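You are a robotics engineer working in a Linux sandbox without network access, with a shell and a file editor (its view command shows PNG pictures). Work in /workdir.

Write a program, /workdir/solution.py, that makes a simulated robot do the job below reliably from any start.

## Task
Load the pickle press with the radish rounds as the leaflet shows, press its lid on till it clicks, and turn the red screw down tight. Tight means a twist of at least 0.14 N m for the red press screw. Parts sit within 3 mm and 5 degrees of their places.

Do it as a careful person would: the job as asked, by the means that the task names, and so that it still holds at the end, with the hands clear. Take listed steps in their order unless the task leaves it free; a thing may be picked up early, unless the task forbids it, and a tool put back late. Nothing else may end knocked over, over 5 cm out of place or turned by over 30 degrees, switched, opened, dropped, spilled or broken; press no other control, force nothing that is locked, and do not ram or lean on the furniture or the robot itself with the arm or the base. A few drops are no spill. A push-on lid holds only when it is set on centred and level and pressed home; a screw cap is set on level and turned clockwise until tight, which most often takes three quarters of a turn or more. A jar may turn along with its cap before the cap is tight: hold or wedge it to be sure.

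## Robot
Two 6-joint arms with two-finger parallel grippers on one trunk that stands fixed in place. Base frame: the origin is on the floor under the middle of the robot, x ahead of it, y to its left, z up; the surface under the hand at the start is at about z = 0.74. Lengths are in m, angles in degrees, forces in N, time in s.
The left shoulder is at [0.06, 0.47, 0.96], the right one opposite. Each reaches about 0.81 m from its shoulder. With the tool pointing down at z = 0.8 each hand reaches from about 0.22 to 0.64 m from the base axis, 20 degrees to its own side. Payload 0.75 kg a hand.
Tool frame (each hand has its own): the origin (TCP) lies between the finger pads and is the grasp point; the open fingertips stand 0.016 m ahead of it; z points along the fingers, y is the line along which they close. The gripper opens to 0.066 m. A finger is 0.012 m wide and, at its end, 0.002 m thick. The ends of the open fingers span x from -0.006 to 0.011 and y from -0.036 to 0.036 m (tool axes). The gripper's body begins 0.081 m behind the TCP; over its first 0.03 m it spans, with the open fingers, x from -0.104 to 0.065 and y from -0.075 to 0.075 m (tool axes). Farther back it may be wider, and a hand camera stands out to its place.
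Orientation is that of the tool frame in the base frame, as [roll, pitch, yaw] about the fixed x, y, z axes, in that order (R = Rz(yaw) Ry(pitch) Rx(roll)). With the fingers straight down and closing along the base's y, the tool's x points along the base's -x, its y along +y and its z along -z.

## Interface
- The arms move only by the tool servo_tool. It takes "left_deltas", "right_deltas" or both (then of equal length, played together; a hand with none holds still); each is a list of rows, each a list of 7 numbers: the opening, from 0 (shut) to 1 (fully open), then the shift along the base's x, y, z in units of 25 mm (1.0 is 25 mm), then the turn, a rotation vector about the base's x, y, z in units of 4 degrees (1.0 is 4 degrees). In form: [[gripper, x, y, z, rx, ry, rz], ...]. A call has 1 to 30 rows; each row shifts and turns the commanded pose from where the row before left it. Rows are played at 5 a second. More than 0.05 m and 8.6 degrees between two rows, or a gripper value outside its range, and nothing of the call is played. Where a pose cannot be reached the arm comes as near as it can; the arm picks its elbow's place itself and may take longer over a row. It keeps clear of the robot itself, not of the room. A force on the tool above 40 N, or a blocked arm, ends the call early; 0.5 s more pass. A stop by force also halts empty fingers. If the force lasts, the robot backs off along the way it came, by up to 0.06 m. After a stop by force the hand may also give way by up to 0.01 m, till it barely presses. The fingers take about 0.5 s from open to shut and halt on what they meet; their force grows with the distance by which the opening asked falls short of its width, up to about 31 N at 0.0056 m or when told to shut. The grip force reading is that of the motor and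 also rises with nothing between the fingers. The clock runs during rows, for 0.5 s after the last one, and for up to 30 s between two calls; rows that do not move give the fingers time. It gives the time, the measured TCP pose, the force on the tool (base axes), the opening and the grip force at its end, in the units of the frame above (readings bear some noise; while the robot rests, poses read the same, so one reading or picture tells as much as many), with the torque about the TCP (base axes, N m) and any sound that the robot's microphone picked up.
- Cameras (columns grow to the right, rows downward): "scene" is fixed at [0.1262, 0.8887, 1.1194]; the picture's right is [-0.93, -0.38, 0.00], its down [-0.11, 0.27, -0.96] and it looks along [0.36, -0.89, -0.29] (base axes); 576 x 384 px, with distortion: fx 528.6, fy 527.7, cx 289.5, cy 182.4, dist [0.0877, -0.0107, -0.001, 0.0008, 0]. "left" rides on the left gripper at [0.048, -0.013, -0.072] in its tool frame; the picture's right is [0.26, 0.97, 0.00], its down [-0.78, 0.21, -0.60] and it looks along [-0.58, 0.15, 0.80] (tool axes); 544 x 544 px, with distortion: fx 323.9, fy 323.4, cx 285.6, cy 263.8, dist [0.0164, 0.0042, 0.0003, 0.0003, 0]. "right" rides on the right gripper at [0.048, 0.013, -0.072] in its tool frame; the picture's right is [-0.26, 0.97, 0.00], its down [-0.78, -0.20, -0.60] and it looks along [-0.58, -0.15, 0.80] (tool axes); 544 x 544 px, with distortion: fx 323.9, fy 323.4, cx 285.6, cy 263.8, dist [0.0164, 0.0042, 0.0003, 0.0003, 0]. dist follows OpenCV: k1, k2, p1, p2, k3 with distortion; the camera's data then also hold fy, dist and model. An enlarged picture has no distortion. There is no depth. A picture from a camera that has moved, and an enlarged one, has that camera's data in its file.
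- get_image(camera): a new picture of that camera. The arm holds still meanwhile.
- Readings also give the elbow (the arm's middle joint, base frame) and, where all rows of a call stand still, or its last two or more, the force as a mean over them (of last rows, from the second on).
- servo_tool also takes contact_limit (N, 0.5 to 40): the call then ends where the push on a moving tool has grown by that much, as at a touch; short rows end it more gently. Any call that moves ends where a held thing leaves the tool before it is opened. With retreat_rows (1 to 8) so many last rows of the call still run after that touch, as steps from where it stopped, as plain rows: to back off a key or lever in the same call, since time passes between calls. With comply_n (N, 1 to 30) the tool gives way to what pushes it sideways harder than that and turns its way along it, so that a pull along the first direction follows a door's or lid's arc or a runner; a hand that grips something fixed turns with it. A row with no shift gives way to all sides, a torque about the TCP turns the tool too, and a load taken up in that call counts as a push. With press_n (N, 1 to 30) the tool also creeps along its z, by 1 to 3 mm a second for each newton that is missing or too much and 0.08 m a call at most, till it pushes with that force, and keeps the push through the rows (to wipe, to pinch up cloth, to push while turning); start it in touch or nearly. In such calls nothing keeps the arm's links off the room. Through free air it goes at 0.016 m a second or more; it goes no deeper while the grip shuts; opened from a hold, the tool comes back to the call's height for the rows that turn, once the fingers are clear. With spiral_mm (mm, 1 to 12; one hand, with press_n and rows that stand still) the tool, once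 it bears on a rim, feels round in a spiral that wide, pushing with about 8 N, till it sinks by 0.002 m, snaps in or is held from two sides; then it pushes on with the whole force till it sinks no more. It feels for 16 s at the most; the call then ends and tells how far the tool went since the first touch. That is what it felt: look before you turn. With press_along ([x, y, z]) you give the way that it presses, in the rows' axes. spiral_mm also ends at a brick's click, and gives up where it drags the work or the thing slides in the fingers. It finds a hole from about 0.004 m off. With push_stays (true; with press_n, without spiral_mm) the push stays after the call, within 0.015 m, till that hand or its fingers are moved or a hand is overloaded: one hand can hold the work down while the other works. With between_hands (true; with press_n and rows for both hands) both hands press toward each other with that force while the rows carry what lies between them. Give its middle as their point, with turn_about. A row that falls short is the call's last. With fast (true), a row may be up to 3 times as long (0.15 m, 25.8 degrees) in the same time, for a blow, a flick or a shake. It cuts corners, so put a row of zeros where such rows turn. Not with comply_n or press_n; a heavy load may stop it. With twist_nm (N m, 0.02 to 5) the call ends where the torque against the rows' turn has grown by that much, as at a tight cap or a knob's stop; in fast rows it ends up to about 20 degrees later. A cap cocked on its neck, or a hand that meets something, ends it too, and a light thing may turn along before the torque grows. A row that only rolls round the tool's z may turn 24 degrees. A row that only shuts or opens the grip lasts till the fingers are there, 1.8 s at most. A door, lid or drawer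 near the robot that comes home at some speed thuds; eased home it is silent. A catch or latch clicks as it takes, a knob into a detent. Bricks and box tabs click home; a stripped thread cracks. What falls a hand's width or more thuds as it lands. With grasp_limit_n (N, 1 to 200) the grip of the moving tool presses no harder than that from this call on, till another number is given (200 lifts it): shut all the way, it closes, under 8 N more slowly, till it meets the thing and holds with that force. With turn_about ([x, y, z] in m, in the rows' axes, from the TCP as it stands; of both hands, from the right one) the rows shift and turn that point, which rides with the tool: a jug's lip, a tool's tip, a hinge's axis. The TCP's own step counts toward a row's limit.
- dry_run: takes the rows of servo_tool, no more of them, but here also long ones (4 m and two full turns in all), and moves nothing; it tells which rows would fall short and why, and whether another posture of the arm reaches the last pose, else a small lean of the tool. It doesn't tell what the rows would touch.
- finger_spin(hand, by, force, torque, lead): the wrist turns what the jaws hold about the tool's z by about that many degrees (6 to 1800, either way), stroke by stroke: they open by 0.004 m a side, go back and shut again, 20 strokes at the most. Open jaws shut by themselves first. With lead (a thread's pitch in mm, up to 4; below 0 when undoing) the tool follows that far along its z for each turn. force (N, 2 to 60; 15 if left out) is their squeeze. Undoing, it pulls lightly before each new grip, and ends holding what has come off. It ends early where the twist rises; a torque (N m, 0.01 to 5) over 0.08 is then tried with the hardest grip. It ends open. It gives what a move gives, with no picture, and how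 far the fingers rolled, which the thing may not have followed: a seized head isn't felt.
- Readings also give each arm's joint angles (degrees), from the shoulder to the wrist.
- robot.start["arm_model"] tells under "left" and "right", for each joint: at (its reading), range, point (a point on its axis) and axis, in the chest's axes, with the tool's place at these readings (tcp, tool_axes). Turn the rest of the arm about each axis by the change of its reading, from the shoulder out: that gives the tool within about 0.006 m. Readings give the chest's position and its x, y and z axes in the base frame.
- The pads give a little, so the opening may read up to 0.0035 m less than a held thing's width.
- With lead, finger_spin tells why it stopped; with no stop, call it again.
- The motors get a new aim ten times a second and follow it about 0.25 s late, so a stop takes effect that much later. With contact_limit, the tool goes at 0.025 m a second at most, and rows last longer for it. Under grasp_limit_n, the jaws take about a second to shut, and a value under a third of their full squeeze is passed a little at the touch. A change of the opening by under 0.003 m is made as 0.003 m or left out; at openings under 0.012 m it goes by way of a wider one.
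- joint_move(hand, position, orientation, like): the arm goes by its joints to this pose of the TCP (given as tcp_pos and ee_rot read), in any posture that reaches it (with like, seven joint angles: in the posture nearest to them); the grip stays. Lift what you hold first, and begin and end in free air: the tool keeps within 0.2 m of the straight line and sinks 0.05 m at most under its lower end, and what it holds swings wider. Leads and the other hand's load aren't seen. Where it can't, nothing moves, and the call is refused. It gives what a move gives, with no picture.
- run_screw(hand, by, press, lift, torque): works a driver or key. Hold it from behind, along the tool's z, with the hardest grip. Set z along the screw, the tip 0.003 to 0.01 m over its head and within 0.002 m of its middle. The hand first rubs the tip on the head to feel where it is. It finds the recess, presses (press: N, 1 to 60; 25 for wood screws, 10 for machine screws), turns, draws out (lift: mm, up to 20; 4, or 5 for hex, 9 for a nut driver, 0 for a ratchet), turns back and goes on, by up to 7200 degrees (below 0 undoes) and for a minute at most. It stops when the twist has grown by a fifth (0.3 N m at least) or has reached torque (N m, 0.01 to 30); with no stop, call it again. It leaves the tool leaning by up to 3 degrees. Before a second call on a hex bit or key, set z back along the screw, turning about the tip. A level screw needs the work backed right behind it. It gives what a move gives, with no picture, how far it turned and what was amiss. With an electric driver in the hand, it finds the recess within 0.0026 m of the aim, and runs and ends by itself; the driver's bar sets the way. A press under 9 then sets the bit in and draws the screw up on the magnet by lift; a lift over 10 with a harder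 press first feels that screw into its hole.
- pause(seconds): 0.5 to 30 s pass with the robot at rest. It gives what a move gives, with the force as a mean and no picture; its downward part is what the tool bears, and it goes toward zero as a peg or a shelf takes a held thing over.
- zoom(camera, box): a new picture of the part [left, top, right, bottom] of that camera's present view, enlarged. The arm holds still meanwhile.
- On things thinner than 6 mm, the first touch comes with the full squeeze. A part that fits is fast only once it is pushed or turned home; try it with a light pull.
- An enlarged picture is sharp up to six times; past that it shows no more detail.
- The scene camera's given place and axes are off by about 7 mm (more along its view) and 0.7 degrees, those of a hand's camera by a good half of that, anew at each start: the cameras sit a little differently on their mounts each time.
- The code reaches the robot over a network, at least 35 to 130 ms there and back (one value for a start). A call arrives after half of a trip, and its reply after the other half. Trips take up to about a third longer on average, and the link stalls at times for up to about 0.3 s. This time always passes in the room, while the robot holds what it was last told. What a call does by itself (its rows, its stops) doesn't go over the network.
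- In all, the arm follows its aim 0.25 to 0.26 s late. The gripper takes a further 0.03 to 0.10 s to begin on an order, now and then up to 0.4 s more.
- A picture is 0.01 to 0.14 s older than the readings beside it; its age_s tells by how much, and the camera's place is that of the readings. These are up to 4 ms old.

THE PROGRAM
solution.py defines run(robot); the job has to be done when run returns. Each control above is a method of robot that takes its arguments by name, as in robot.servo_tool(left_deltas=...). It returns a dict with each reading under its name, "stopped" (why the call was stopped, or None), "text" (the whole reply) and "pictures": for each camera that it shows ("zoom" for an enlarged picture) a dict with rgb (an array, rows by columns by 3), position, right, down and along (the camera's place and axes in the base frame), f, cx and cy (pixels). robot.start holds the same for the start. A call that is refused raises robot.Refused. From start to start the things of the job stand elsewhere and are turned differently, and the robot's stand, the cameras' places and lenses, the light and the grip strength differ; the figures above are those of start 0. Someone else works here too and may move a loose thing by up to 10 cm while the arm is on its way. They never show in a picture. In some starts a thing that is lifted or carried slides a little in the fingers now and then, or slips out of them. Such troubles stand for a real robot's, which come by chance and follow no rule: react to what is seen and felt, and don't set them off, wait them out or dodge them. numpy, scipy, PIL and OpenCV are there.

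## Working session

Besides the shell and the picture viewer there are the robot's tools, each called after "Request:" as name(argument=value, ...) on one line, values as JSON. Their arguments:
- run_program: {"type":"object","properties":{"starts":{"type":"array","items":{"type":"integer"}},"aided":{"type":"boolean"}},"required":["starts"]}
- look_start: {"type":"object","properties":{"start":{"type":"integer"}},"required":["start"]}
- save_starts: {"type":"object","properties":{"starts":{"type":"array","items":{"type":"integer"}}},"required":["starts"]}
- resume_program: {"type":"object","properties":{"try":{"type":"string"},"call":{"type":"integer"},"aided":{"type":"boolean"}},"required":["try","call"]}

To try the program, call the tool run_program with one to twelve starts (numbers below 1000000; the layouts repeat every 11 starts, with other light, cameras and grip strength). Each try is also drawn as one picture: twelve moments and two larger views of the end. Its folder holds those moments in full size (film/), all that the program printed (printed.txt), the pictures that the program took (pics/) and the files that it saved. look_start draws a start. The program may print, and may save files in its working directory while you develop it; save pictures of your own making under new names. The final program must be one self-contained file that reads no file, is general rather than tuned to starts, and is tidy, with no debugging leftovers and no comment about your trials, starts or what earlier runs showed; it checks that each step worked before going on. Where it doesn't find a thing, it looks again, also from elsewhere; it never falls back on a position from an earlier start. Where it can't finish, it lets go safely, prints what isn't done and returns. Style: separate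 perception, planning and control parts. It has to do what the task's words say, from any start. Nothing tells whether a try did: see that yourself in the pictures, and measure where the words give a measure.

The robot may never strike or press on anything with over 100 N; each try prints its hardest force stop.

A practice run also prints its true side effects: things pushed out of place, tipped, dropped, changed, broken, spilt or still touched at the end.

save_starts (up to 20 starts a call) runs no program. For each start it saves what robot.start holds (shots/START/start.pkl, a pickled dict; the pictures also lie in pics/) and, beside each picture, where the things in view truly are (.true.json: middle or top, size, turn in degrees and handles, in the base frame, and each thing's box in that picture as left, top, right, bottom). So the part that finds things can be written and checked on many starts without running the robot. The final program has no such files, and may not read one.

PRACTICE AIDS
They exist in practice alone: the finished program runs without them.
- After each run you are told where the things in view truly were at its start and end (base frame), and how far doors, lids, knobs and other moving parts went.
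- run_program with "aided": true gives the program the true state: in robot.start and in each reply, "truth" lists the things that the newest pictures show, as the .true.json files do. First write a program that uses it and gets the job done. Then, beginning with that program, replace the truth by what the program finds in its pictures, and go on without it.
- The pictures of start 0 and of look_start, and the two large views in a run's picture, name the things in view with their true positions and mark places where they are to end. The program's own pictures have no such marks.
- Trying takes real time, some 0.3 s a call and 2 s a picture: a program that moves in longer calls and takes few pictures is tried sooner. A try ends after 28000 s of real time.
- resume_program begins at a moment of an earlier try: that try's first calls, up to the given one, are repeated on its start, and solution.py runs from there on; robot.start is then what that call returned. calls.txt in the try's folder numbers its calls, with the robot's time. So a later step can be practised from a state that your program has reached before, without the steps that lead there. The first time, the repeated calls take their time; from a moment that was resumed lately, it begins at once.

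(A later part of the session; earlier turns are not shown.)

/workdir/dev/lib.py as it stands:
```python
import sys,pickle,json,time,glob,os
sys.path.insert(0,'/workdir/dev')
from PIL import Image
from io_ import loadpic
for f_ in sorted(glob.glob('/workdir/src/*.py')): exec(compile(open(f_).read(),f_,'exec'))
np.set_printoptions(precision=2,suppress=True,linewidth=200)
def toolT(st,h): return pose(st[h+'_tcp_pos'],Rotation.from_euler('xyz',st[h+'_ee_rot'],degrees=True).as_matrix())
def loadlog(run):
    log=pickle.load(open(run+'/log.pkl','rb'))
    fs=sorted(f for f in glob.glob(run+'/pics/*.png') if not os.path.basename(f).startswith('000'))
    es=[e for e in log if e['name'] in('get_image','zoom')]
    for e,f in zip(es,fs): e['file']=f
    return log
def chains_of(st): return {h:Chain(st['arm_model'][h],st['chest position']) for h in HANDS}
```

```bash
cd /workdir; cat src/i_steps.py
```

```text
# ----------------------------------------------------------------------------
# Control, part 3: the steps of the job
# ----------------------------------------------------------------------------
class Job(Worker):
    """The leaflet's steps, each with its check."""
    DROP, LANDED = 5 * MM, sigmas((2.5, 2.5, 0.5), (1, 1, 0.1))
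    FUNNELS = {"rack": (8 * DEG, -1.3 * MM), "plate": (8 * DEG, -0.3 * MM),
               "lid": (4 * DEG, -1.3 * MM)}
    # Twists (N m): the most while the screw runs free, the least that counts, and the aim.
    FREE_TWIST, FIRM_TWIST, TIGHT_TWIST = 0.12, 0.2, 0.32
    # The fingers close on the knob slowly (N), since a jerk of the tub shifts the rounds in it.
    GENTLY = (2, 6, 200)

    def steps(self):
        return [("find the parts", self.prepare),
                ("put the rack in", lambda: self.repeat(self.insert, "rack")),
                ("lay the radish rounds on it", self.load_rounds),
                ("put the plate on them", lambda: self.repeat(self.cover_rounds, "plate")),
                ("see that the screw stays in reach", lambda: self.repeat(self.lay_out, "screw")),
                ("set the lid on", lambda: self.repeat(self.insert, "lid")),
                ("press the lid on", lambda: self.repeat(self.press_lid, "lid")),
                ("stand the screw in the lid", lambda: self.repeat(self.stand_screw, "screw")),
                ("turn the screw tight", lambda: self.repeat(self.tighten, "screw"))]

    def prepare(self):
        self.calibrate()
        self.survey()
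        self.planner.clutter = self.eyes.clutter()

    def repeat(self, step, name, *arguments):
        """Try a step; after a setback, let go, find the part again and try anew."""
        for _ in range(6):
            try:
                return step(name, *arguments)
            except Setback as setback:
                print(f"{setback}; trying again")
                self.recover(name)
        raise Unfinished(f"too much went wrong with the {name}")

    def recover(self, name):
        for _ in range(3):
            try:
                self.let_go()
                if name not in self.world.value:
                    self.survey(self.HEAPED)
                elif self.world.parent[name] is None:
                    self.relocate(name)
                return
            except Setback as setback:
                print(f"{setback}; trying again")

    def insert(self, name):
        """Lower one of the square parts into the tub's mouth."""
        world = self.world
        turn = yaw_of(world.frame(name, "tub"))
        goal = pose(LEVELS[name] * UP, rz(turn - wrap(turn, np.pi / 2)))
        transfer = self.fetch(name, goal)
        hand, arm = transfer.hand, self.arms[transfer.hand]
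        seat = self.seat(name, transfer, goal)

        def way():
            tub = world.frame("tub")
            poses = funnel(tub @ seat, tub, arm.chain.bearing(tub[:3, 3]), *self.FUNNELS[name])
            return [T @ world.frame(hand, name) for T in poses]

        for _ in range(3):
            self.hover(hand, lambda: raised(way()[0], 0.025))
            self.watch(hand, ["tub", name])
            arm.glide(way()[0])
            self.watch(hand, ["tub", name])
            self.look(hand, [name, "tub"])
            arm.glide(way()[1], step=3 * MM, free=False)
            arm.glide(*way()[2:5], step=2 * MM, free=False)
            if arm.reached(way()[4], 4 * MM):
                arm.glide(way()[5], step=3 * MM, free=False)
                world.loosen(name, sigmas(1, 2))
                self.look(hand, [name])
                if self.rests(name, seat, 3.5 * MM, 3 * DEG):
                    break
            arm.glide(raised(arm.pose, 0.02), free=False)
        else:
            raise Setback(f"the {name} doesn't go into the tub")
        self.release(hand, name, transfer.grip, "tub")
        world.set(name, seat, sigmas((0.3, 0.3, 1) if name == "lid" else 1, 1), "tub")
        world.loosen("tub", self.PUSHED / 2)
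        if self.inspect(hand, [name])[name] is False or not self.rests(name, seat, 3 * MM, 3 * DEG):
            world.attach(name, None)
            raise Setback(f"the {name} doesn't lie level in the tub")

    def rests(self, name, seat, slack, tilt):
        """Whether the part is level and as deep in the tub as its seat."""
        T = self.world.frame(name, "tub")
        return abs(T[2, 3] - seat[2, 3]) < slack and tilt_of(T) < tilt

    def place_of(self, quarter):
        """A round's place in the tub; it goes mostly by the rack, which has a little play there."""
        return pose([*(quarter + 0.6 * self.world.value["rack"][:2, 3]), LEVELS["radish"]])

    def free_quarters(self, name=None):
        """The quarters that hold no round, or only the named one."""
        taken = [self.world.frame(part, "tub")[:2, 3] for part in RADISHES
                 if part != name and self.world.parent[part] == "tub"]
        return [q for q in QUARTERS if all(np.linalg.norm(q - t) > 20 * MM for t in taken)]

    def load_rounds(self):
        world, rounds = self.world, list(RADISHES)
        while rounds:
            quarters = self.free_quarters()
            index, quarter = self.planner.next_round(rounds, [
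                world.frame("tub") @ raised(self.place_of(q), self.DROP) for q in quarters])
            self.repeat(self.lay_round, rounds.pop(index), quarters[quarter])

    def cover_rounds(self, name):
        """Put the plate on the rounds, once all four are seen to be in place."""
        world = self.world
        if np.abs(world.frame(name, "tub")[:2, 3]).max() < INSIDE + 30 * MM:
            self.set_aside(name, self.planner.transfer(name, self.planner.arriving(
                name, raised(world.frame("tub"), LEVELS[name])), straight=False))
        for part in RADISHES:
            world.loosen(part, sigmas((1.5, 1.5, 0), 0))
        for part, seen in self.inspect(None, RADISHES).items():
            if not (seen and self.in_place(part, 1.7 * MM)):
                self.repeat(self.lay_round, part, self.quarter_of(part))
        self.insert(name)

    def lay_round(self, name, quarter):
        """Bring a round to the quarter, unless it is down in the tub, and straighten it there."""
        world = self.world
        if world.parent[name] is None and self.fallen_in(name):
            world.attach(name, "tub")
        elif world.parent[name] is None:
            self.bring_round(name, raised(self.place_of(quarter), self.DROP))
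            world.set(name, self.place_of(quarter), self.LANDED, "tub")
        for slack in np.linspace(1.2, 2.4, 7) * MM:
            if not self.inspect(None, [name])[name]:
                world.attach(name, None)
                raise Setback(f"the {name} doesn't lie flat in its quarter")
            if self.in_place(name, slack):
                return
            place = self.place_of(self.quarter_of(name))
            flat = self.rests(name, place, 3 * MM, 6 * DEG)
            self.drag(name, place)
            if not flat:
                world.set(name, place, self.LANDED, "tub")
        raise Setback(f"the {name} is still off its place")

    def bring_round(self, name, goal):
        world, transfer = self.world, self.fetch(name, goal)
        hand, arm = transfer.hand, self.arms[transfer.hand]

        def tool(height):
            return raised(world.frame("tub") @ seat @ world.frame(hand, name), height)

        seat = self.seat(name, transfer, goal)
        self.hover(hand, lambda: tool(0.07))
        seat = self.seat(name, transfer, goal)
        arm.glide(tool(0.05), tool(0.022))
        self.look(hand)
        arm.glide(tool(0.012), tool(0.0), step=3 * MM)
        world.loosen(name, sigmas(0.7, 2))
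        self.look(hand)
        arm.settle(tool(0.0), across=0.8 * MM)
        self.release(hand, name, transfer.grip, "tub")

    def fallen_in(self, name):
        """Whether a round lies in the tub, where the fingers can't get round it."""
        T = self.world.frame(name, "tub")
        if np.abs(T[:2, 3]).max() > INSIDE or self.world.upset(name):
            return False
        return T[2, 3] < 25 * MM or self.planner.taking(
            name, GRIPS["radish"], self.world.frame(name)).min() > 8

    def quarter_of(self, name):
        """The free quarter that a round in the tub lies in, or leans into."""
        T = self.world.frame(name, "tub")
        toward = T[:2, 3] + 30 * MM * T[:2, 2]
        return min(self.free_quarters(name), key=lambda quarter: np.linalg.norm(quarter - toward))

    def in_place(self, name, slack):
        """Whether a round lies flat and that near to its place."""
        place = self.place_of(self.quarter_of(name))
        miss = np.linalg.norm(offset(self.world.frame(name, "tub"), place)[:2])
        return miss < slack and self.rests(name, place, 3 * MM, 6 * DEG)

    def drag(self, name, place):
        """Slide a round to its place, with the fingertips resting on its top.

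        The hand's aim leads it more and more, until the round is seen to follow.
        """
        world, width = self.world, 14 * MM
        inward = world.frame("tub")[:3, :2] @ unit(-place[:2, 3]) @ world.frame(name)[:3, :2]
        hand, tool = self.planner.pointing(
            carry(world.frame(name), np.r_[5 * inward, 22] * MM), width, name)
        arm, tool = self.arms[hand], inverse(world.frame("tub")) @ tool
        arm.opening = width
        self.hover(hand, lambda: raised(world.frame("tub") @ tool, 0.05))
        arm.glide(raised(world.frame("tub") @ tool, 0.005))
        arm.glide(world.frame("tub") @ tool, free=False)
        arm.bear_down(arm.pose, 4.0)
        aim, touch = arm.pose, world.frame(hand, name)
        for _ in range(20):
            world.loosen(name, sigmas((1.5, 1.5, 0), 0))
            self.look(hand)
            miss = offset(world.frame("tub") @ place, world.frame(name))[:2]
            slip = offset(world.frame(hand, name), touch)[:2]
            if np.linalg.norm(miss) < 0.7 * MM or np.linalg.norm(slip) > 8 * MM:
                break
            here = arm.pose
            lead = max(offset(aim, here)[:2] @ unit(miss), 0) + 0.6 * min(np.hypot(*miss), 3 * MM)
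            aim = shifted(here, min(lead, 7 * MM) * unit(miss))
            arm.glide(aim, free=False)
            world.value[name] = shifted(
                world.value[name], offset(arm.pose, here)[:2] @ world.frame("tub")[:2, :2])
        arm.bear_down(arm.pose, 0.0)
        arm.glide(raised(arm.pose, 0.05))
        world.loosen(name, sigmas((1.5, 1.5, 0), 0))

    def lay_out(self, name):
        transfer = self.planner.early_transfer()
        if transfer:
            self.set_aside(name, transfer)

    def press_lid(self, name):
        """Press beside the lid's boss with both fingertips, harder and harder, till it clicks."""
        world, width = self.world, 52 * MM
        hand, tool = self.planner.pointing(carry(world.frame(name), 11.9 * MM * UP), width, name)
        arm, tool = self.arms[hand], inverse(world.frame("tub")) @ tool
        arm.opening = width
        self.hover(hand, lambda: raised(world.frame("tub") @ tool, 0.035))
        tool = world.frame("tub") @ tool
        arm.settle(raised(tool, 0.003))
        arm.heard = None
        for force in range(12, 45, 4):
            if arm.bear_down(tool, force) or arm.heard:
                break
        clicked = arm.heard
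        arm.bear_down(tool, 0.0)
        arm.glide(raised(tool, 0.04))
        if not clicked:
            raise Setback("the lid didn't click")

    def screw_pose(self, height):
        return pose([*self.world.frame("lid", "tub")[:2, 3], height])

    def stand_screw(self, name):
        """Set the screw into the lid's hole, where it stands on its thread."""
        world, goal = self.world, self.screw_pose(LEVELS[name])
        transfer = self.fetch(name, goal)
        hand, arm = transfer.hand, self.arms[transfer.hand]

        def tool(height):
            return raised(world.frame("tub") @ seat @ world.frame(hand, name), height)

        for _ in range(3):
            seat = self.seat(name, transfer, goal)
            self.hover(hand, lambda: tool(0.053))
            seat = self.seat(name, transfer, self.screw_pose(LEVELS[name]))
            arm.glide(tool(0.032))
            self.watch(hand, [name, "lid"])
            self.look(hand)
            arm.settle(tool(0.031))
            arm.glide(tool(0.012), step=2 * MM, free=False)
            if arm.reached(tool(0.012), 10 * MM):
                arm.glide(tool(0.001), step=3 * MM, free=False)
                world.loosen(name, sigmas(1, 3))
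                self.look(hand, [name])
                if self.rests(name, seat, 5 * MM, 6 * DEG):
                    break
            arm.glide(raised(arm.pose, 0.03), free=False)
        else:
            raise Setback("the screw doesn't go into the lid")
        self.release(hand, name, transfer.grip, "tub")
        world.set(name, self.screw_pose(LEVELS[name]) @ pose(rotation=rz(yaw_of(
            world.frame(name, "tub")))), sigmas((0.4, 0.4, 1), (0.7, 0.7, 6)), "tub")
        if not self.inspect(hand, [name])[name]:
            world.attach(name, None)
            raise Setback("the screw doesn't stand in the lid")

    def tighten(self, name):
        """Turn the screw down stroke by stroke, looking at it and at the lid after each.

        It is tight when it resists and is seen to be home. If it seems a little
        short of that, it has to resist again in a new grip.
        """
        world = self.world
        hand = self.planner.turning_hand()
        if hand is None:
            raise Unfinished("no hand can turn the screw")
        arm, resisted = self.arms[hand], 0

        def grasp():
            return self.planner.knob_grasp(hand)

        def to_go():
            return world.frame(name, "lid")[2, 3] - SCREW_HOME

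        arm.opening = Gripper.OPEN
        self.hover(hand, lambda: raised(grasp(), 0.025))
        for _ in range(16):
            arm.glide(raised(grasp(), 0.002))
            arm.settle(grasp())
            for force in self.GENTLY:
                arm.shut(force)
            if abs(arm.width - 45 * MM) > 4 * MM:
                raise Setback("the fingers didn't close on the screw's knob")
            start = arm.angles[5]
            twist = self.stroke(arm, far=to_go() > 1.9 * MM)
            resisted = resisted + 1 if twist > self.FIRM_TWIST else 0
            turned = arm.angles[5] - start
            arm.bear_down(arm.pose, 0.0)
            arm.open(Gripper.OPEN)
            world.value[name] = world.value[name] @ pose(-turned / 2 / np.pi * PITCH * UP,
                                                         rz(-turned))
            world.loosen(name, sigmas((0, 0, 0.5), (0, 0, 5)))
            world.loosen("tub", sigmas((2, 2, 0), (0, 0, 3)))
            arm.glide(raised(arm.pose, 0.012))
            arm.roll(-(arm.angles[5] + 130 * DEG), 7.5 * DEG)
            if not all(self.look(hand, ["lid", name], loose=name).values()):
                raise Setback("the screw or the lid is not where it was")
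            if resisted and to_go() < min(resisted, 3) * 0.5 * MM:
                return
        raise Unfinished("the screw doesn't get tight")

    def stroke(self, arm, far):
        """Turn the gripped knob, briskly while it runs free and far from home, else by steps.

        Bearing down on the knob keeps the tub from turning along, but the
        fingers slide off if the push nears their squeeze. Tells the twist with
        which the knob resisted in the end: none if the wrist's stroke ran out.
        """
        push, pace, twists = 0.65 * arm.squeeze, (7 if far else 2.5) * DEG, [0.0]

        def going():
            return (arm.width > arm.gripped - 1.5 * MM and arm.angles[5] < 150 * DEG
                    and twists[-1] < self.TIGHT_TWIST)

        while going() and len(twists) < 36:
            arm.bear_down(arm.pose, push)
            for _ in range(4):
                if going():
                    more = min(self.TIGHT_TWIST + 0.07 - arm.twist, 0.28)
                    arm.roll(more / arm.ROLL_STIFFNESS, DEG)
                    if far and len(twists) <= 4:
                        arm.idling.append(arm.torque)
                    twists.append(arm.twist if going() else 0.0)
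            while going() and len(twists) < 16 and arm.twist < self.FREE_TWIST:
                if arm.roll(min(155 * DEG - arm.angles[5], 14 * pace), pace, twist_nm=0.1):
                    break
        return max(twists[-4:]) if arm.angles[5] < 150 * DEG else 0.0


def run(robot):
    job = Job(robot)
    steps = job.steps()
    try:
        while steps:
            steps[0][1]()
            steps.pop(0)
    except (Unfinished, Setback, robot.Refused) as trouble:
        print(f"Stopped: {trouble}. Not done: {'; '.join(title for title, _ in steps)}.")
    else:
        print("The press is loaded, its lid has clicked and the screw is tight.")
    try:
        job.let_go()
        for hand in HANDS:
            job.park(hand)
    except (Unfinished, Setback, robot.Refused) as trouble:
        print(f"The hands may not be clear: {trouble}.")
```

```bash
cd /workdir; cat src/g_arm.py src/h_job.py
```

```text
# ----------------------------------------------------------------------------
# Control, part 1: an arm with soft joints
# ----------------------------------------------------------------------------
class Arm:
    """Drives one arm so that its true joints follow a path.

    The joints droop under the arm's weight, and friction holds each until the
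    command leads it by a dead band. So the command is kept ahead by both, and is
    taken back to the band's middle after a move, where the joints don't creep.
    A small Kalman filter learns where the robot's own command lies (six values),
    how it wanders (three) and how wide the bands are (six).
    """
    ROW = np.array([25 * MM] * 3 + [4 * DEG] * 3)
    DROOP = np.array([0, 1.37, 1.05, 6.0, 5.5, 0]) * DEG
    LOADED_BANDS = np.array([0, 0.68, 0, 0, 0, 0]) * DEG
    SCATTER = np.array([0.06, 0.09, 0.13, 0.12, 0.14, 0.16]) * DEG
    WANDER = 0.7 * MM
    LINK_WEIGHT = 5.0
    ROLL_STIFFNESS = 13.0

    def __init__(self, robot, world, hand):
        self.robot, self.world, self.hand = robot, world, hand
        self.chain = world.chains[hand]
        self.bands, self.wander = np.array([0.28, 0.13, 0.47, 0.11, 0.1, 0.3]) * DEG, np.zeros(3)
        self.covariance = np.diag(np.r_[np.zeros(6), np.full(3, self.WANDER),
                                        np.full(6, 0.08 * DEG)] ** 2)
        self.read(robot.start)
        self.opening, self.gripped, self.heard = self.width, 0.0, None
        self.idling = [0.15]
        self.lose_command()

    def read(self, reply):
        self.reply = reply
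        self.width = self.world.width[self.hand] = reply[f"{self.hand}_width"]
        self.world.moved(self.hand, self.chain.solve(stated_pose(reply, self.hand)))

    @property
    def readings(self):
        return self.world.angles[self.hand]

    @property
    def angles(self):
        """The joints' true angles, as far as they are known."""
        return self.readings + self.world.error(self.hand)

    @property
    def pose(self):
        return self.world.frame(self.hand)

    @property
    def torque(self):
        """The wrist's torque as read, clockwise from above."""
        return self.reply[f"{self.hand}_wrist_torque"][2]

    @property
    def twist(self):
        """The torque beyond the wrist's friction, which is what it reads when idling."""
        return self.torque - np.median(self.idling)

    @property
    def squeeze(self):
        return self.reply[f"{self.hand}_grip_force"]

    def command_for(self, q, ways=0):
        """The command that rests the readings at q after the joints went those ways (-1 to 1)."""
        torques = self.chain.torques(q)
        if self.push:
            torques = torques + self.push / self.LINK_WEIGHT * self.chain.slopes(q)[2]
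        return q - self.DROOP * torques + ways * (self.bands + self.LOADED_BANDS * np.abs(torques))

    def lose_command(self):
        """The robot has set its own command; guess it, and learn it anew from the next moves."""
        self.push = 0.0
        self.command = self.command_for(self.readings)
        self.covariance[:6], self.covariance[:, :6] = 0, 0
        self.covariance[:6, :6] = np.diag(sigmas(4, 0.5) ** 2)

    def shift_command(self, step):
        self.command = self.chain.solve(nudged(self.chain.forward(self.command), step))

    def fade(self, distance):
        """The farther the tool goes, the less of the command's wander is left."""
        kept = np.exp(-distance / (40 * MM))
        self.shift_command(np.r_[(kept - 1) * self.wander, np.zeros(3)])
        self.wander = kept * self.wander
        self.covariance[6:9] *= kept
        self.covariance[:, 6:9] *= kept
        self.covariance[6:9, 6:9] += (1 - kept ** 2) * self.WANDER ** 2 * np.eye(3)

    def learn(self, start, goal, ways):
        """Joints that slid in free air, or failed to, show the command's place and their band."""
        slid = np.maximum((self.readings - start) * ways, (goal - self.readings) * ways) > 0.3 * DEG
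        joints = np.linalg.inv(self.chain.slopes(goal))
        slopes = np.c_[joints, joints[:, :3], -np.diag(ways)][slid]
        expected = slopes @ self.covariance @ slopes.T + np.diag(self.SCATTER[slid] ** 2)
        gain = self.covariance @ slopes.T @ np.linalg.inv(expected)
        limit = 3 * np.sqrt(np.diag(expected))
        step = gain @ np.clip((self.readings - goal)[slid], -limit, limit)
        self.covariance -= gain @ slopes @ self.covariance
        self.shift_command(step[:6] + np.r_[step[6:9], np.zeros(3)])
        self.wander, self.bands = self.wander + step[6:9], self.bands + step[9:]

    def rows_to(self, command):
        """The rows that take the command there; a single one, unless it would be too long."""
        size = offset(self.chain.forward(command), self.chain.forward(self.command)) / self.ROW
        count = 1 + int(np.linalg.norm(size.reshape(2, 3), axis=1).max() / 1.9)
        self.command = command
        return [[min(self.opening / Gripper.OPEN, 1.0), *(size / count).tolist()]] * count

    def still(self, count):
        return self.rows_to(self.command) * count

    def play(self, rows, **options):
        """Play rows; tell why the robot stopped short, if it did."""
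        for first in range(0, len(rows), 30):
            self.read(self.robot.servo_tool(
                **{f"{self.hand}_deltas": rows[first:first + 30]}, **options))
            self.heard = self.heard or self.reply.get("heard")
            stopped = self.reply["stopped"] or next(
                (remark for remark in self.reply if "out of reach" in remark), None)
            if stopped:
                if self.world.held(self.hand):
                    self.read(self.robot.pause(seconds=1.5))
                self.lose_command()
                self.check_load()
                return stopped
        self.check_load()
        return None

    def check_load(self):
        name = self.world.held(self.hand)
        if name and self.width < 0.65 * self.gripped:
            self.world.attach(name, None)
            raise Setback(f"the {name} slipped out of the fingers")

    def follow(self, path, free=True, **options):
        """Follow a path of true joint angles, through free air or into touch."""
        path = np.array(path) - self.world.error(self.hand)
        rows, start, ways = [], self.readings, np.zeros(6)
        self.fade(np.linalg.norm(offset(self.chain.forward(path[-1]),
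                                        self.chain.forward(start))[:3]))
        goal = turned = start
        for q in path:
            going = np.abs(q - goal) > np.where(np.sign(q - goal) == ways, 0, 0.12 * DEG)
            turned = np.where(going & (np.sign(q - goal) != ways), goal, turned)
            ways, goal = np.where(going, np.sign(q - goal), ways), np.where(going, q, goal)
            rows += self.rows_to(self.command_for(goal, ways))
        stopped = self.play(rows + self.still(2) + self.rows_to(self.command_for(goal)), **options)
        if free and stopped:
            raise Setback(f"the {self.hand} arm was stopped: {stopped}")
        if free:
            self.learn(turned, goal, ways)
        return stopped

    def glide(self, *poses, step=6 * MM, **options):
        """Go slowly along straight lines through the poses."""
        corners = [self.angles] + [self.chain.solve(T) for T in poses]
        return self.follow([q for a, b in zip(corners, corners[1:])
                            for q in path_between(self.chain, a, b, step, 2.5 * DEG)], **options)

    def reached(self, target, slack):
        """Whether the hand has come down to the target."""
        return offset(self.pose, target)[2] < slack

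    def settle(self, target, across=1.1 * MM, upright=1.4 * MM):
        """Go to the target, and try again while the miss is more than that."""
        for _ in range(10):
            miss = offset(self.pose, target)
            if np.linalg.norm(miss[:2]) < across and abs(miss[2]) < upright:
                break
            self.glide(target)

    def bear_down(self, target, force):
        """Push straight down with that force on what the tool touches at the target."""
        q, rows = self.chain.solve(target) - self.world.error(self.hand), []
        steps = 2 + int(abs(force - self.push) / 4)
        for self.push in np.linspace(self.push, force, steps)[1:]:
            rows += self.rows_to(self.command_for(q))
        return self.play(rows + self.still(3))

    def open(self, width, rows=3):
        """Set the fingers' gap, in so many even steps."""
        steps = []
        for self.opening in np.linspace(self.width, min(width, Gripper.OPEN), rows + 1)[1:]:
            steps += self.still(1)
        self.play(steps + self.still(1))

    def shut(self, force):
        self.opening = 0.0
        self.play(self.still(3), grasp_limit_n=force)
        self.gripped = self.width

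    def roll(self, angle, step, **options):
        """Turn the wrist alone, so far a row; a positive angle is clockwise from above."""
        count = int(np.ceil(abs(angle) / step))
        stopped = self.play([row for _ in range(count) for row in self.rows_to(
            self.command + np.r_[np.zeros(5), angle / count])] + self.still(2), **options)
        if options:
            self.covariance[:3, :3] += (0.7 * MM) ** 2 * np.eye(3)
        return stopped
# ----------------------------------------------------------------------------
# Control, part 2: looking, taking and setting down
# ----------------------------------------------------------------------------
class Worker:
    """The two arms and their cameras, with the skills that every step needs."""
    SURVEY = [(0.24, 0.17), (0.36, 0.06), (0.46, 0.17)]
    WIDER_SURVEY = [(0.22, 0.02), (0.24, 0.31), (0.38, 0.31), (0.52, 0.31), (0.38, 0.17)]
    PARTS = ("lid", "plate", "rack", "tub", *RADISHES, "screw")
    HEAPED = np.array([0, 12, 28, 43, 58, 71]) * MM
    SIDES = np.array([(18, 0), (28, 45), (28, -45)]) * DEG
    SLID, PUSHED = sigmas(4, 8), sigmas((5, 5, 0), (0, 0, 4))

    def __init__(self, robot):
        self.world = World({hand: Chain(robot.start["arm_model"][hand],
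                                        robot.start["chest position"]) for hand in HANDS})
        self.arms = {hand: Arm(robot, self.world, hand) for hand in HANDS}
        self.eyes = Eyes(robot, self.world)
        self.planner = Planner(self.world)
        self.losses = collections.Counter()

    def overhead(self, hand, x, y, tilt=0.0):
        """A pose high over the table, y to the hand's own side."""
        side = np.sign(self.world.chains[hand].shoulder[1])
        return tool_pose([x, side * y, TABLE + 0.27], 0.0, tilt)

    def travel(self, hand, target):
        arm = self.arms[hand]
        path = self.planner.route(hand, arm.angles, target)
        if self.planner.gap(hand, path) < ARM_ROOM:
            self.park(other(hand))
        arm.follow(path)

    def park(self, hand):
        arm = self.arms[hand]
        arm.follow(self.planner.route(hand, arm.angles, self.overhead(hand, 0.27, 0.42, 30 * DEG)))

    def look(self, hand, names=None, around=None, loose=None):
        """Take a picture and track the parts in it; tell which were seen, missed or hidden.

        A held part may have slid a little, and so may the loose one.
        """
        view = self.eyes.view(hand, around)
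        return {name: view.retrack(name, self.SLID)
                if name == loose or self.world.parent[name] in HANDS else view.track(name)
                for name in names or self.world.uncovered()}

    def calibrate(self):
        for hand in HANDS:
            self.arms[hand].opening = 30 * MM
            self.park(hand)
        for hand in HANDS:
            if not self.eyes.view(hand).fingers():
                self.travel(hand, self.overhead(hand, 0.36, 0.36, 45 * DEG))
                if not self.eyes.view(hand).fingers():
                    raise Unfinished(f"the {hand} camera doesn't show its fingers")
            self.arms[hand].opening = Gripper.OPEN

    def missing(self):
        return [name for name in self.PARTS if name not in self.world.value]

    def search(self, hand, target, levels=(0.0,)):
        """Look from there, and search the picture for the parts that are missing."""
        self.arms[hand].opening = Gripper.OPEN
        self.travel(hand, target)
        view = self.eyes.view(hand)
        for name in self.world.uncovered():
            view.track(name)
        for _, group in itertools.groupby(self.missing(), kind_of):
            for name in group:
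                if not view.find(name, levels):
                    break

    def survey(self, levels=(0.0,)):
        """Look over the table until every part has been found."""
        free = [hand for hand in HANDS if not self.world.held(hand)]
        for places in (self.SURVEY, self.WIDER_SURVEY):
            for hand, place in itertools.product(free, places):
                if self.missing() or places is self.SURVEY and len(levels) == 1:
                    self.search(hand, self.overhead(hand, *place), levels)
        if self.missing():
            raise Unfinished(f"can't find the {', '.join(self.missing())}")

    def nearest_free(self, point):
        return sorted((hand for hand in HANDS if not self.world.held(hand)),
                      key=lambda hand: np.linalg.norm(point - self.world.chains[hand].shoulder))

    def relocate(self, name):
        """Find a part again: near its old place first, then anywhere, also on top of others.

        Each time that a part is lost, it is looked at from another side.
        """
        places = np.r_[self.world.frame(name)[:2, 3], TABLE], self.world.frame("tub")[:3, 3]
        side = self.SIDES[self.losses[name] % len(self.SIDES)]
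        self.losses[name] += 1
        self.world.forget(name)
        for place, distance in zip(places, (0.33, 0.25)):
            for hand in self.nearest_free(place):
                self.search(hand, self.planner.viewpoint(hand, place, distance, *side), self.HEAPED)
                if not self.missing():
                    return
        self.survey(self.HEAPED)

    def relocate_tub(self):
        """Find the tub again, by its lid once that is on; what it holds has gone with it."""
        world, before = self.world, self.world.frame("tub")
        inside = {name: world.value[name] for name in world.parts() if world.parent[name] == "tub"}
        sign, level = ("lid", LEVELS["lid"]) if "lid" in inside else ("tub", 0.0)
        world.forget("tub")
        for hand, slant in itertools.product(self.nearest_free(before[:3, 3]), (18, 35, 5)):
            self.arms[hand].opening = Gripper.OPEN
            self.travel(hand, self.planner.viewpoint(hand, before[:3, 3], 0.36, slant * DEG))
            if self.eyes.view(hand).find(sign, [level]):
                found = world.frame(sign)
                turn = wrap(yaw_of(found) - yaw_of(before), np.pi / 2)
                world.set("tub", pose([*found[:2, 3], TABLE], rz(turn) @ before[:3, :3]),
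                          sigmas((2, 2, 0.15), (0.08, 0.08, 1)))
                for name, T in inside.items():
                    world.set(name, T, sigmas(0.7, 0.7), "tub")
                self.look(hand)
                return
        raise Unfinished("can't find the tub any more")

    def watch(self, hand, names):
        """Let the other hand's camera see the tub and what is done there."""
        arm = self.arms[other(hand)]
        post = self.planner.lookout(arm.hand, carry(self.world.frame("tub"), RIM * UP))
        if np.linalg.norm(offset(post, arm.pose)[:3]) > 0.02:
            arm.opening = Gripper.OPEN
            arm.follow(self.planner.route(arm.hand, arm.angles, post))
        return self.look(arm.hand, names, around=names[0])

    def hover(self, hand, target):
        """Go to a pose over the tub, and make sure that the tub is there; target tells the pose."""
        world = self.world
        sign = "lid" if world.lidded() else "tub"
        for _ in range(3):
            self.travel(hand, target())
            world.loosen("tub", sigmas((1, 1, 0), (0, 0, 0.7)))
            if world.held(hand):
                world.loosen(world.held(hand), sigmas(0.7, 1.5))
            if self.look(hand)[sign] or self.watch(hand, [sign])[sign]:
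                return
            world.loosen("tub", self.PUSHED)
            if not self.watch(hand, [sign])[sign]:
                self.park(hand)
                self.relocate_tub()
        raise Unfinished("the tub doesn't stay in sight")

    def inspect(self, hand, names):
        """Look into the tub from above, with the nearer hand if none is named."""
        hand = hand or self.nearest_free(self.world.frame("tub")[:3, 3])[0]
        self.arms[hand].opening = Gripper.OPEN
        self.hover(hand, lambda: self.planner.viewpoint(
            hand, carry(self.world.frame("tub"), 0.03 * UP), 0.22, 15 * DEG))
        return self.look(hand, names)

    def grip(self, name, transfer):
        """Come down on a part, looking at it twice, and shut the fingers."""
        world, hand, grip = self.world, transfer.hand, transfer.grip
        arm = self.arms[hand]

        def target():
            return world.frame(name) @ transfer.grasp

        arm.opening = min((grip.width + 14) * MM, Gripper.OPEN)
        self.travel(hand, raised(target(), 0.05))
        world.loosen(name, sigmas((1.5, 1.5, 0), (0, 0, 0 if name in RADISHES else 1.5)))
        if not self.look(hand, loose=name)[name]:
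            raise Setback(f"the {name} is not where it was")
        arm.glide(raised(target(), 0.03), raised(target(), 0.008))
        if self.look(hand, [name], loose=name)[name] is False:
            raise Setback(f"the {name} is not between the fingers")
        arm.settle(target(), across=1.5 * MM)
        if arm.reached(target(), 4 * MM):
            arm.shut(grip.force)
        if arm.opening or abs(arm.width / MM - grip.width + 1.5) > 1.5 + 0.15 * grip.width:
            raise Setback(f"the fingers couldn't close on the {name}")

    def take(self, name, transfer):
        """Grip a part and lift it."""
        world, hand, grip = self.world, transfer.hand, transfer.grip
        arm = self.arms[hand]
        if not np.isfinite(transfer.cost):
            raise Setback(f"no hand can bring the {name} to its place")
        try:
            self.grip(name, transfer)
        except Setback:
            self.planner.blocked.append(world.frame(name) @ transfer.grasp)
            raise
        if grip.kind in ("rack", "plate", "lid") and world.frame(name)[2, 3] < TABLE + 2 * MM:
            self.planner.vacant.append(world.frame(name)[:2, 3])
        world.attach(name, hand)
        world.loosen(name, sigmas(1.5, 3))
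        arm.glide(raised(arm.pose, 0.04))
        self.look(hand, [name])

    def release(self, hand, name, grip, parent):
        arm = self.arms[hand]
        self.world.attach(name, parent)
        arm.open(arm.gripped + (1.3 + 2 * grip.gap) * MM)
        arm.glide(raised(arm.pose, 0.06))

    def put_down(self, hand, grip, stop=None):
        """Set the held part down at a stop on its way."""
        world, arm, name = self.world, self.arms[hand], self.world.held(hand)
        seat = self.planner.rest(hand, name, grip, stop)
        self.travel(hand, raised(seat @ world.frame(hand, name), 0.03))
        self.look(hand)
        seat = self.planner.rest(hand, name, grip, seat if name == "screw" else stop)
        tool = seat @ world.frame(hand, name)
        if np.linalg.norm(offset(raised(tool, 0.03), arm.pose)[:3]) > 0.01:
            self.travel(hand, raised(tool, 0.03))
        arm.glide(raised(tool, 0.008), tool, free=False)
        self.release(hand, name, grip, None)
        world.loosen(name, sigmas(2, 4))
        if not self.look(hand, [name], loose=name)[name]:
            self.relocate(name)

    def set_aside(self, name, transfer):
        self.take(name, transfer)
        self.put_down(transfer.hand, transfer.grip, transfer.stop)

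    def fetch(self, name, goal):
        """Get the part into a hand, in a grip that suits its goal in the tub."""
        for _ in range(5):
            transfer = self.planner.transfer(
                name, self.planner.arriving(name, self.world.frame("tub") @ goal))
            if transfer.stop is None:
                self.take(name, transfer)
                return transfer
            self.set_aside(name, transfer)
        raise Unfinished(f"the {name} doesn't come to lie so that it can be taken")

    def seat(self, name, transfer, goal):
        """The held part's pose in the tub that suits its grip."""
        tub = self.world.frame("tub")
        cost, seat = self.planner.seat(transfer.hand, name, transfer.grip, tub @ goal)
        if not np.isfinite(cost):
            raise Setback(f"the {name} sits badly in the fingers")
        return inverse(tub) @ seat

    def let_go(self):
        """Put down what the hands hold, open them and lift them clear."""
        for hand, arm in self.arms.items():
            name = self.world.held(hand)
            if arm.push:
                arm.bear_down(arm.pose, 0.0)
            if name:
                self.put_down(hand, GRIPS[kind_of(name)]._replace(width=arm.width / MM + 1.5))
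            elif arm.pose[2, 3] < TABLE + 0.14:
                arm.open(max(arm.width + 6 * MM, arm.opening))
                arm.glide(raised(arm.pose, 0.06), free=False)
```

```bash
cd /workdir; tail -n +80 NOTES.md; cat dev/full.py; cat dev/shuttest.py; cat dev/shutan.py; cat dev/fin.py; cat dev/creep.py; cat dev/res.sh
```

```text
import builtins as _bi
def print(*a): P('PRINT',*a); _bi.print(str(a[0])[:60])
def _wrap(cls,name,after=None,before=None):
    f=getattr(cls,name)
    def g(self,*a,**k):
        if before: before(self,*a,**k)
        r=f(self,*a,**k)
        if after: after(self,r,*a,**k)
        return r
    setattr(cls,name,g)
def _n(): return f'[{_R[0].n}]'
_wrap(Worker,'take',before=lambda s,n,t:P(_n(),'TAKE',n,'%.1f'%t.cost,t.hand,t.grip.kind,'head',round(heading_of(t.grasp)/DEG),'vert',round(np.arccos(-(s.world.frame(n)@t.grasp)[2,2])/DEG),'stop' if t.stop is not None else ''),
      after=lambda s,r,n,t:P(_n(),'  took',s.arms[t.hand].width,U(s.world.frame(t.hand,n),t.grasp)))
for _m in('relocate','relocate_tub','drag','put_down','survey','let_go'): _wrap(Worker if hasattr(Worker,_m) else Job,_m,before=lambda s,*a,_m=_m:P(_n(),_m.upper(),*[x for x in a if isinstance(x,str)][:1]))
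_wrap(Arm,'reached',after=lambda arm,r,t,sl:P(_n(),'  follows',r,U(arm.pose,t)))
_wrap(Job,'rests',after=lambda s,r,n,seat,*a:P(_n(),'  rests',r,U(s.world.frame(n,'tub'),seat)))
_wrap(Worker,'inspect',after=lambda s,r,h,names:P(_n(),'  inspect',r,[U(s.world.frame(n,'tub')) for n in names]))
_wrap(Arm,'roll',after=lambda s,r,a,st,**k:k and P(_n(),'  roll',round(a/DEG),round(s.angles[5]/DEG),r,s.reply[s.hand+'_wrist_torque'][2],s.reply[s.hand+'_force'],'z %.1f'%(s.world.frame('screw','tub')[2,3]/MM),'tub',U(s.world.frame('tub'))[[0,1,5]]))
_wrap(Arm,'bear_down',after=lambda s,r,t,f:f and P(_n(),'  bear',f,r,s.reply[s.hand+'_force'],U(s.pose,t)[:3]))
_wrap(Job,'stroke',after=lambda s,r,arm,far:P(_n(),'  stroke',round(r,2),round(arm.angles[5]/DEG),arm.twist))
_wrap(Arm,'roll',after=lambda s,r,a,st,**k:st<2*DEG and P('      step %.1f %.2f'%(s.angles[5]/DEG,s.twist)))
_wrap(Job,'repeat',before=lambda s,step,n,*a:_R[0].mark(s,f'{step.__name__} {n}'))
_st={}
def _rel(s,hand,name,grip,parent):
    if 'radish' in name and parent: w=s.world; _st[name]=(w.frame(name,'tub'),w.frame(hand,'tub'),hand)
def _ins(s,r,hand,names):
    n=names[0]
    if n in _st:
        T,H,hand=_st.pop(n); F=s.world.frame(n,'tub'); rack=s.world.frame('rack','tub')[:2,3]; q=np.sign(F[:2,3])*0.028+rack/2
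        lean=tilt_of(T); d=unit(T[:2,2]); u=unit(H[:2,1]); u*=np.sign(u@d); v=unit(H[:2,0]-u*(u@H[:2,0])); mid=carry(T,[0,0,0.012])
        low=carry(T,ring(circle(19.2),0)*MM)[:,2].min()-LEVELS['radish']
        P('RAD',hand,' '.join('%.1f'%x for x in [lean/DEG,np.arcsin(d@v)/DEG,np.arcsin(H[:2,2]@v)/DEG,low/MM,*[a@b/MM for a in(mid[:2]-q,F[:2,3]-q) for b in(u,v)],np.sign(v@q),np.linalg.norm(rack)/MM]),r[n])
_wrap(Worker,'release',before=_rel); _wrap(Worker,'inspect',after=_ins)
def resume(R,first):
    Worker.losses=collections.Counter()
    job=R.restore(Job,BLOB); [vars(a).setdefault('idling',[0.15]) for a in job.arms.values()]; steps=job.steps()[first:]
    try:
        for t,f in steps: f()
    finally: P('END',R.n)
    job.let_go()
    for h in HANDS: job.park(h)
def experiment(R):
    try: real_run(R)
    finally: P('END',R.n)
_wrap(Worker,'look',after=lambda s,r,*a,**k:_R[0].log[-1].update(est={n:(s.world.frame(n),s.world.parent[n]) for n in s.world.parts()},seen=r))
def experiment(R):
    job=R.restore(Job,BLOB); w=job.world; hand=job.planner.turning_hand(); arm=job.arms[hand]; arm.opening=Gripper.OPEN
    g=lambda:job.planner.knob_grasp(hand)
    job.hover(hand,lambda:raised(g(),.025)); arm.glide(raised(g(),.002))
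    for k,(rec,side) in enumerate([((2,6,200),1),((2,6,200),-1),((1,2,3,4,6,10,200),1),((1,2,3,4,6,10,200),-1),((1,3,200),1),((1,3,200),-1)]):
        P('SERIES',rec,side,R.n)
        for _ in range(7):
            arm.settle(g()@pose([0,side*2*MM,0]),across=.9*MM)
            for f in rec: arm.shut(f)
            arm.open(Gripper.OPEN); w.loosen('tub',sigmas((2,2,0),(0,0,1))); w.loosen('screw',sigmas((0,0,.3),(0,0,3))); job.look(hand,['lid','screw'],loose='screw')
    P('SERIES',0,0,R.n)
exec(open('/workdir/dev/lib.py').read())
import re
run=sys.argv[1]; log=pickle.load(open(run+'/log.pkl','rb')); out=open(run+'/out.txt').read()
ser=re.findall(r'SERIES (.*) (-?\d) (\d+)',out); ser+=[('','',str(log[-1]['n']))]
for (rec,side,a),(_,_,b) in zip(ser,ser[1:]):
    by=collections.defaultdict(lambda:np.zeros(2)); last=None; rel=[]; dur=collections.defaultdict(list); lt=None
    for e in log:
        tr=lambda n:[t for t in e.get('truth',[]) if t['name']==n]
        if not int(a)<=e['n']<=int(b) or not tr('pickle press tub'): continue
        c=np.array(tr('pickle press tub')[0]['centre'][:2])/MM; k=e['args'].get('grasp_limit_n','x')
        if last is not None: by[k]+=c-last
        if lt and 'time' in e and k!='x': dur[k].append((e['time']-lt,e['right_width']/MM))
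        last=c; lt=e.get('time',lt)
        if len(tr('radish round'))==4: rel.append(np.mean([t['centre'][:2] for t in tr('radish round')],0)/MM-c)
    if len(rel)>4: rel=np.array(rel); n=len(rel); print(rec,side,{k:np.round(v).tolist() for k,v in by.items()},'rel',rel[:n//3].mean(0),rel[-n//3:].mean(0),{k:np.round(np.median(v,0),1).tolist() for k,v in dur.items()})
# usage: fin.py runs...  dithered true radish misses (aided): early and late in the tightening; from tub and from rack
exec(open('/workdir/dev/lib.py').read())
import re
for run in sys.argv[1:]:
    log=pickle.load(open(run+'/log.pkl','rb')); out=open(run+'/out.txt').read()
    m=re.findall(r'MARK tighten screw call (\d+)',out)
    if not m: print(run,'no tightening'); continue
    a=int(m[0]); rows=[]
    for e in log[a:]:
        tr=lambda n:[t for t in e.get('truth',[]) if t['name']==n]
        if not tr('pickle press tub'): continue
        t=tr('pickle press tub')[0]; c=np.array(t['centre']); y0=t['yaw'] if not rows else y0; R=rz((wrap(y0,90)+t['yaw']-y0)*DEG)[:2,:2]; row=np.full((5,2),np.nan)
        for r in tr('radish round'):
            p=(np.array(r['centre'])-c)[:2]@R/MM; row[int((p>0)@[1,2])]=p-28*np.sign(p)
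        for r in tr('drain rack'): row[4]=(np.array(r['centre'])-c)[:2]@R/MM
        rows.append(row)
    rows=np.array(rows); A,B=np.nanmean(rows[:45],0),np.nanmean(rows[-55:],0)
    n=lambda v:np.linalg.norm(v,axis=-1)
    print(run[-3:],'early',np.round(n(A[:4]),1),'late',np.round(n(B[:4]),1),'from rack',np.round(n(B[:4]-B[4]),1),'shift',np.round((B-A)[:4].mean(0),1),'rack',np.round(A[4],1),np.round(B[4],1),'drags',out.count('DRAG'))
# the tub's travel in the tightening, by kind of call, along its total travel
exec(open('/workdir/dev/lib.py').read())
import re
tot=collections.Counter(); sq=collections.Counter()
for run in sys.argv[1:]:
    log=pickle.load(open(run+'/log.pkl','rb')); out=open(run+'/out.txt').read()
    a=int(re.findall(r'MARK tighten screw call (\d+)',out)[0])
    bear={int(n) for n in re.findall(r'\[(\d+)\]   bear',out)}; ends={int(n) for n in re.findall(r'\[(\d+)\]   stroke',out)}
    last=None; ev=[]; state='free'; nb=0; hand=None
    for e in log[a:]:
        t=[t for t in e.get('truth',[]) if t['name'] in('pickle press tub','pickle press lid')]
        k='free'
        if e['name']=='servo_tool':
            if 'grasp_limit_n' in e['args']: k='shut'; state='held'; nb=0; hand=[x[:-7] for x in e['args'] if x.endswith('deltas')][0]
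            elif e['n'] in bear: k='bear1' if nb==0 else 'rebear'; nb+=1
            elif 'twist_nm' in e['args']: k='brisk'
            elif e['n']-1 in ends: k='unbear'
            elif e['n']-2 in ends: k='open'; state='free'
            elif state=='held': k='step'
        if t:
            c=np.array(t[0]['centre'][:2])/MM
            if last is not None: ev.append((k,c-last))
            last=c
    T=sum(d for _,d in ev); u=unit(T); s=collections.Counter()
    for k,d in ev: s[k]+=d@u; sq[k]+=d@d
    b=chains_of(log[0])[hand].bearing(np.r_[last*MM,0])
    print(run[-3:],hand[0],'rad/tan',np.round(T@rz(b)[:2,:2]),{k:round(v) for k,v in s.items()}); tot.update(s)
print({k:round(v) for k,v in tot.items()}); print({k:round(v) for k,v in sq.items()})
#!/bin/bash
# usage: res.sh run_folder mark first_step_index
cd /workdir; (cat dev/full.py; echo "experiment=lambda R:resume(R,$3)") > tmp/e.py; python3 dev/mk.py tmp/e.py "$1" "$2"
```

```bash
cd /workdir; export OMP_NUM_THREADS=1; python3 dev/creep.py runs/052_start2*; python3 dev/fin.py runs/052_start2*; grep -h "MARK tighten" runs/052_start2*/out.txt; grep -n "def knob_grasp" -A22 src/f_plan.py; grep -n "def turning_hand" -A22 src/f_plan.py; cat dev/ed.py
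```

```text
220 l rad/tan [-5. -4.] {'free': 0, 'shut': 0, 'bear1': 1, 'step': 0, 'brisk': 5, 'unbear': 0, 'open': 0, 'rebear': 0}
221 r rad/tan [2. 8.] {'free': 0, 'shut': 5, 'bear1': 2, 'step': 3, 'brisk': 0, 'unbear': 0, 'open': 0, 'rebear': 0}
222 r rad/tan [0. 4.] {'free': 0, 'shut': 5, 'bear1': 0, 'step': 1, 'brisk': -1, 'unbear': -1, 'open': 1, 'rebear': 0}
223 l rad/tan [-3. -6.] {'free': 0, 'shut': 5, 'bear1': 1, 'step': -1, 'brisk': 1, 'unbear': 1, 'open': 0, 'rebear': 0}
224 r rad/tan [ 9. -8.] {'free': 0, 'shut': -3, 'bear1': 0, 'step': 2, 'brisk': 12, 'unbear': 1, 'open': 0, 'rebear': 0}
225 r rad/tan [-5.  1.] {'free': 0, 'shut': 4, 'bear1': -1, 'step': -3, 'brisk': 3, 'unbear': 1, 'open': 1, 'rebear': 0}
226 r rad/tan [-21.  -5.] {'free': 0, 'shut': 6, 'bear1': 1, 'step': 0, 'brisk': 11, 'unbear': 3, 'open': 0, 'rebear': 1}
227 r rad/tan [3. 4.] {'free': 0, 'shut': 5, 'bear1': 0, 'step': 2, 'brisk': -1, 'unbear': -3, 'open': 1, 'rebear': 1}
228 l rad/tan [ 2. -1.] {'free': 0, 'shut': -1, 'bear1': 1, 'step': 3, 'brisk': 2, 'unbear': -3, 'open': 0, 'rebear': 0}
229 l rad/tan [-9. -6.] {'free': 0, 'shut': 5, 'bear1': 2, 'step': 0, 'brisk': 3, 'unbear': 1, 'open': 0, 'rebear': 0}
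230 l rad/tan [-3.  6.] {'free': 0, 'shut': 4, 'bear1': 0, 'step': 0, 'brisk': 3, 'unbear': 0, 'open': 0, 'rebear': 0}
{'free': 0, 'shut': 35, 'bear1': 7, 'step': 7, 'brisk': 36, 'unbear': 0, 'open': 2, 'rebear': 2}
{'free': 0, 'shut': 171, 'bear1': 16, 'step': 27, 'brisk': 138, 'unbear': 43, 'open': 3, 'rebear': 3}
220 early [1.5 1.4 0.7 0.8] late [1.5 1.5 1.4 1.1] from rack [0.4 1.  0.8 1.4] shift [ 0.4 -0. ] rack [ 0.6 -1. ] [ 0.7 -0.8] drags 3
221 early [2.5 1.7 2.5 2.4] late [3.5 2.8 3.4 3.2] from rack [2.  1.5 1.9 1.7] shift [ 0.1 -1. ] rack [ 0.7 -1.1] [ 0.5 -1.4] drags 4
222 early [1.4 0.5 1.5 0.9] late [1.1 0.7 1.3 0.7] from rack [1.  1.7 0.2 1.7] shift [-0.1 -0.5] rack [1.  0.9] [1.  0.1] drags 3
223 early [0.6 1.2 0.8 1.4] late [0.5 1.1 0.6 1.1] from rack [0.8 2.  0.8 0.7] shift [0.1 0.4] rack [ 1.  -0.8] [ 1.  -0.6] drags 5
224 early [2.  1.6 0.9 0.1] late [2.2 1.3 1.  0.1] from rack [1.5 0.6 1.6 1.1] shift [-0. -0.] rack [0.7 1. ] [0.5 1. ] drags 2
225 early [1.4 0.6 2.  0.3] late [1.  1.4 2.1 0.7] from rack [2.2 0.8 1.5 0.7] shift [ 0.5 -0.3] rack [ 1.  -0.5] [ 1.2 -0.8] drags 2
226 early [0.9 1.8 1.4 0.9] late [0.6 1.3 1.3 1.1] from rack [1.1 1.7 1.8 1.5] shift [0. 0.] rack [0.2 0.5] [0.1 0.7] drags 4
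227 early [1.3 1.2 0.5 0. ] late [1.4 0.8 0.7 0.5] from rack [1.4 0.7 0.8 0.5] shift [ 0.1 -0.2] rack [-0.4  0.5] [-0.   0.1] drags 4
228 early [0.6 0.6 0.4 1.4] late [0.3 0.3 0.3 1.3] from rack [1.3 0.9 1.  0.7] shift [-0.1  0. ] rack [ 0.9 -1.2] [ 0.7 -1. ] drags 3
229 early [1.6 1.6 1.6 1.7] late [1.5 2.1 1.2 1.9] from rack [0.1 1.1 0.8 0.4] shift [0.6 0.3] rack [ 1. -1.] [ 1.2 -1. ] drags 2
230 early [0.7 1.7 1.6 0.7] late [0.4 1.5 1.5 0.5] from rack [0.8 1.  1.2 1.1] shift [-0.4  0.1] rack [ 1.2 -0.2] [ 1.  -0.4] drags 3
MARK tighten screw call 354
MARK tighten screw call 402
MARK tighten screw call 320
MARK tighten screw call 403
MARK tighten screw call 334
MARK tighten screw call 343
MARK tighten screw call 340
MARK tighten screw call 322
MARK tighten screw call 378
MARK tighten screw call 306
MARK tighten screw call 390
268:    def knob_grasp(self, hand):
269-        """The grip from above on two of the knob's lobes that leaves the wrist a long stroke."""
270-        screw = self.world.frame("screw")
271-        middle = carry(screw, 11 * MM * UP)
272-        bearing, roll = self.world.chains[hand].bearing(middle), -130 * DEG
273-        heading = heading_of(inverse(screw) @ tool_pose(middle, bearing, 0.0, roll))
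274-        return tool_pose(middle, bearing, 0.0, roll + wrap(heading - 30 * DEG, 60 * DEG))
275-
276-    def turning_hand(self):
277-        """The hand that stands best upright over the screw."""
278-        costs = {hand: self.strain(hand, self.knob_grasp(hand) @ pose(rotation=rz(130 * DEG)))
279-                 for hand in HANDS}
280-        return min(costs, key=costs.get) if np.isfinite(min(costs.values())) else None
281-
282-    def pointing(self, point, width, without):
283-        """The hand and the pose that best put the fingertips on a point."""
284-        options = []
285-        for hand in HANDS:
286-            chain = self.world.chains[hand]
287-            tilts = [(0, 0), *circle(7 * DEG, 8), *circle(14 * DEG, 8), *circle(21 * DEG, 8)]
288-            tools = np.array([
289-                pose(point, rot([*tilt, 0])) @ tool_pose((0, 0, 0), chain.bearing(point), 0, roll)
290-                for tilt in tilts for roll in np.arange(-90, 91, 15) * DEG]) @ pose(-Gripper.TIP)
276:    def turning_hand(self):
277-        """The hand that stands best upright over the screw."""
278-        costs = {hand: self.strain(hand, self.knob_grasp(hand) @ pose(rotation=rz(130 * DEG)))
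279-                 for hand in HANDS}
280-        return min(costs, key=costs.get) if np.isfinite(min(costs.values())) else None
281-
282-    def pointing(self, point, width, without):
283-        """The hand and the pose that best put the fingertips on a point."""
284-        options = []
285-        for hand in HANDS:
286-            chain = self.world.chains[hand]
287-            tilts = [(0, 0), *circle(7 * DEG, 8), *circle(14 * DEG, 8), *circle(21 * DEG, 8)]
288-            tools = np.array([
289-                pose(point, rot([*tilt, 0])) @ tool_pose((0, 0, 0), chain.bearing(point), 0, roll)
290-                for tilt in tilts for roll in np.arange(-90, 91, 15) * DEG]) @ pose(-Gripper.TIP)
291-            cost = (self.cost(hand, tools, width, without) + 0.01 * np.abs(chain.solve(tools)[:, 5])
292-                    + (tools[:, 2, 1] / 0.07) ** 2)
293-            options.append((cost.min(), hand, tools[cost.argmin()]))
294-        cost, hand, tool = min(options, key=lambda option: option[0])
295-        if not np.isfinite(cost):
296-            raise Unfinished(f"no hand can press on the {without}")
297-        return hand, tool
298-
def sub(p,a,b):
    p='/workdir/'+p; s=open(p).read(); assert s.count(a)==1,(p,a[:60],s.count(a)); open(p,'w').write(s.replace(a,b))
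def cut(p,a,b,new):
    p='/workdir/'+p; s=open(p).read(); i=s.index(a); j=s.index(b,i) if b else len(s); open(p,'w').write(s[:i]+new+s[j:])
```

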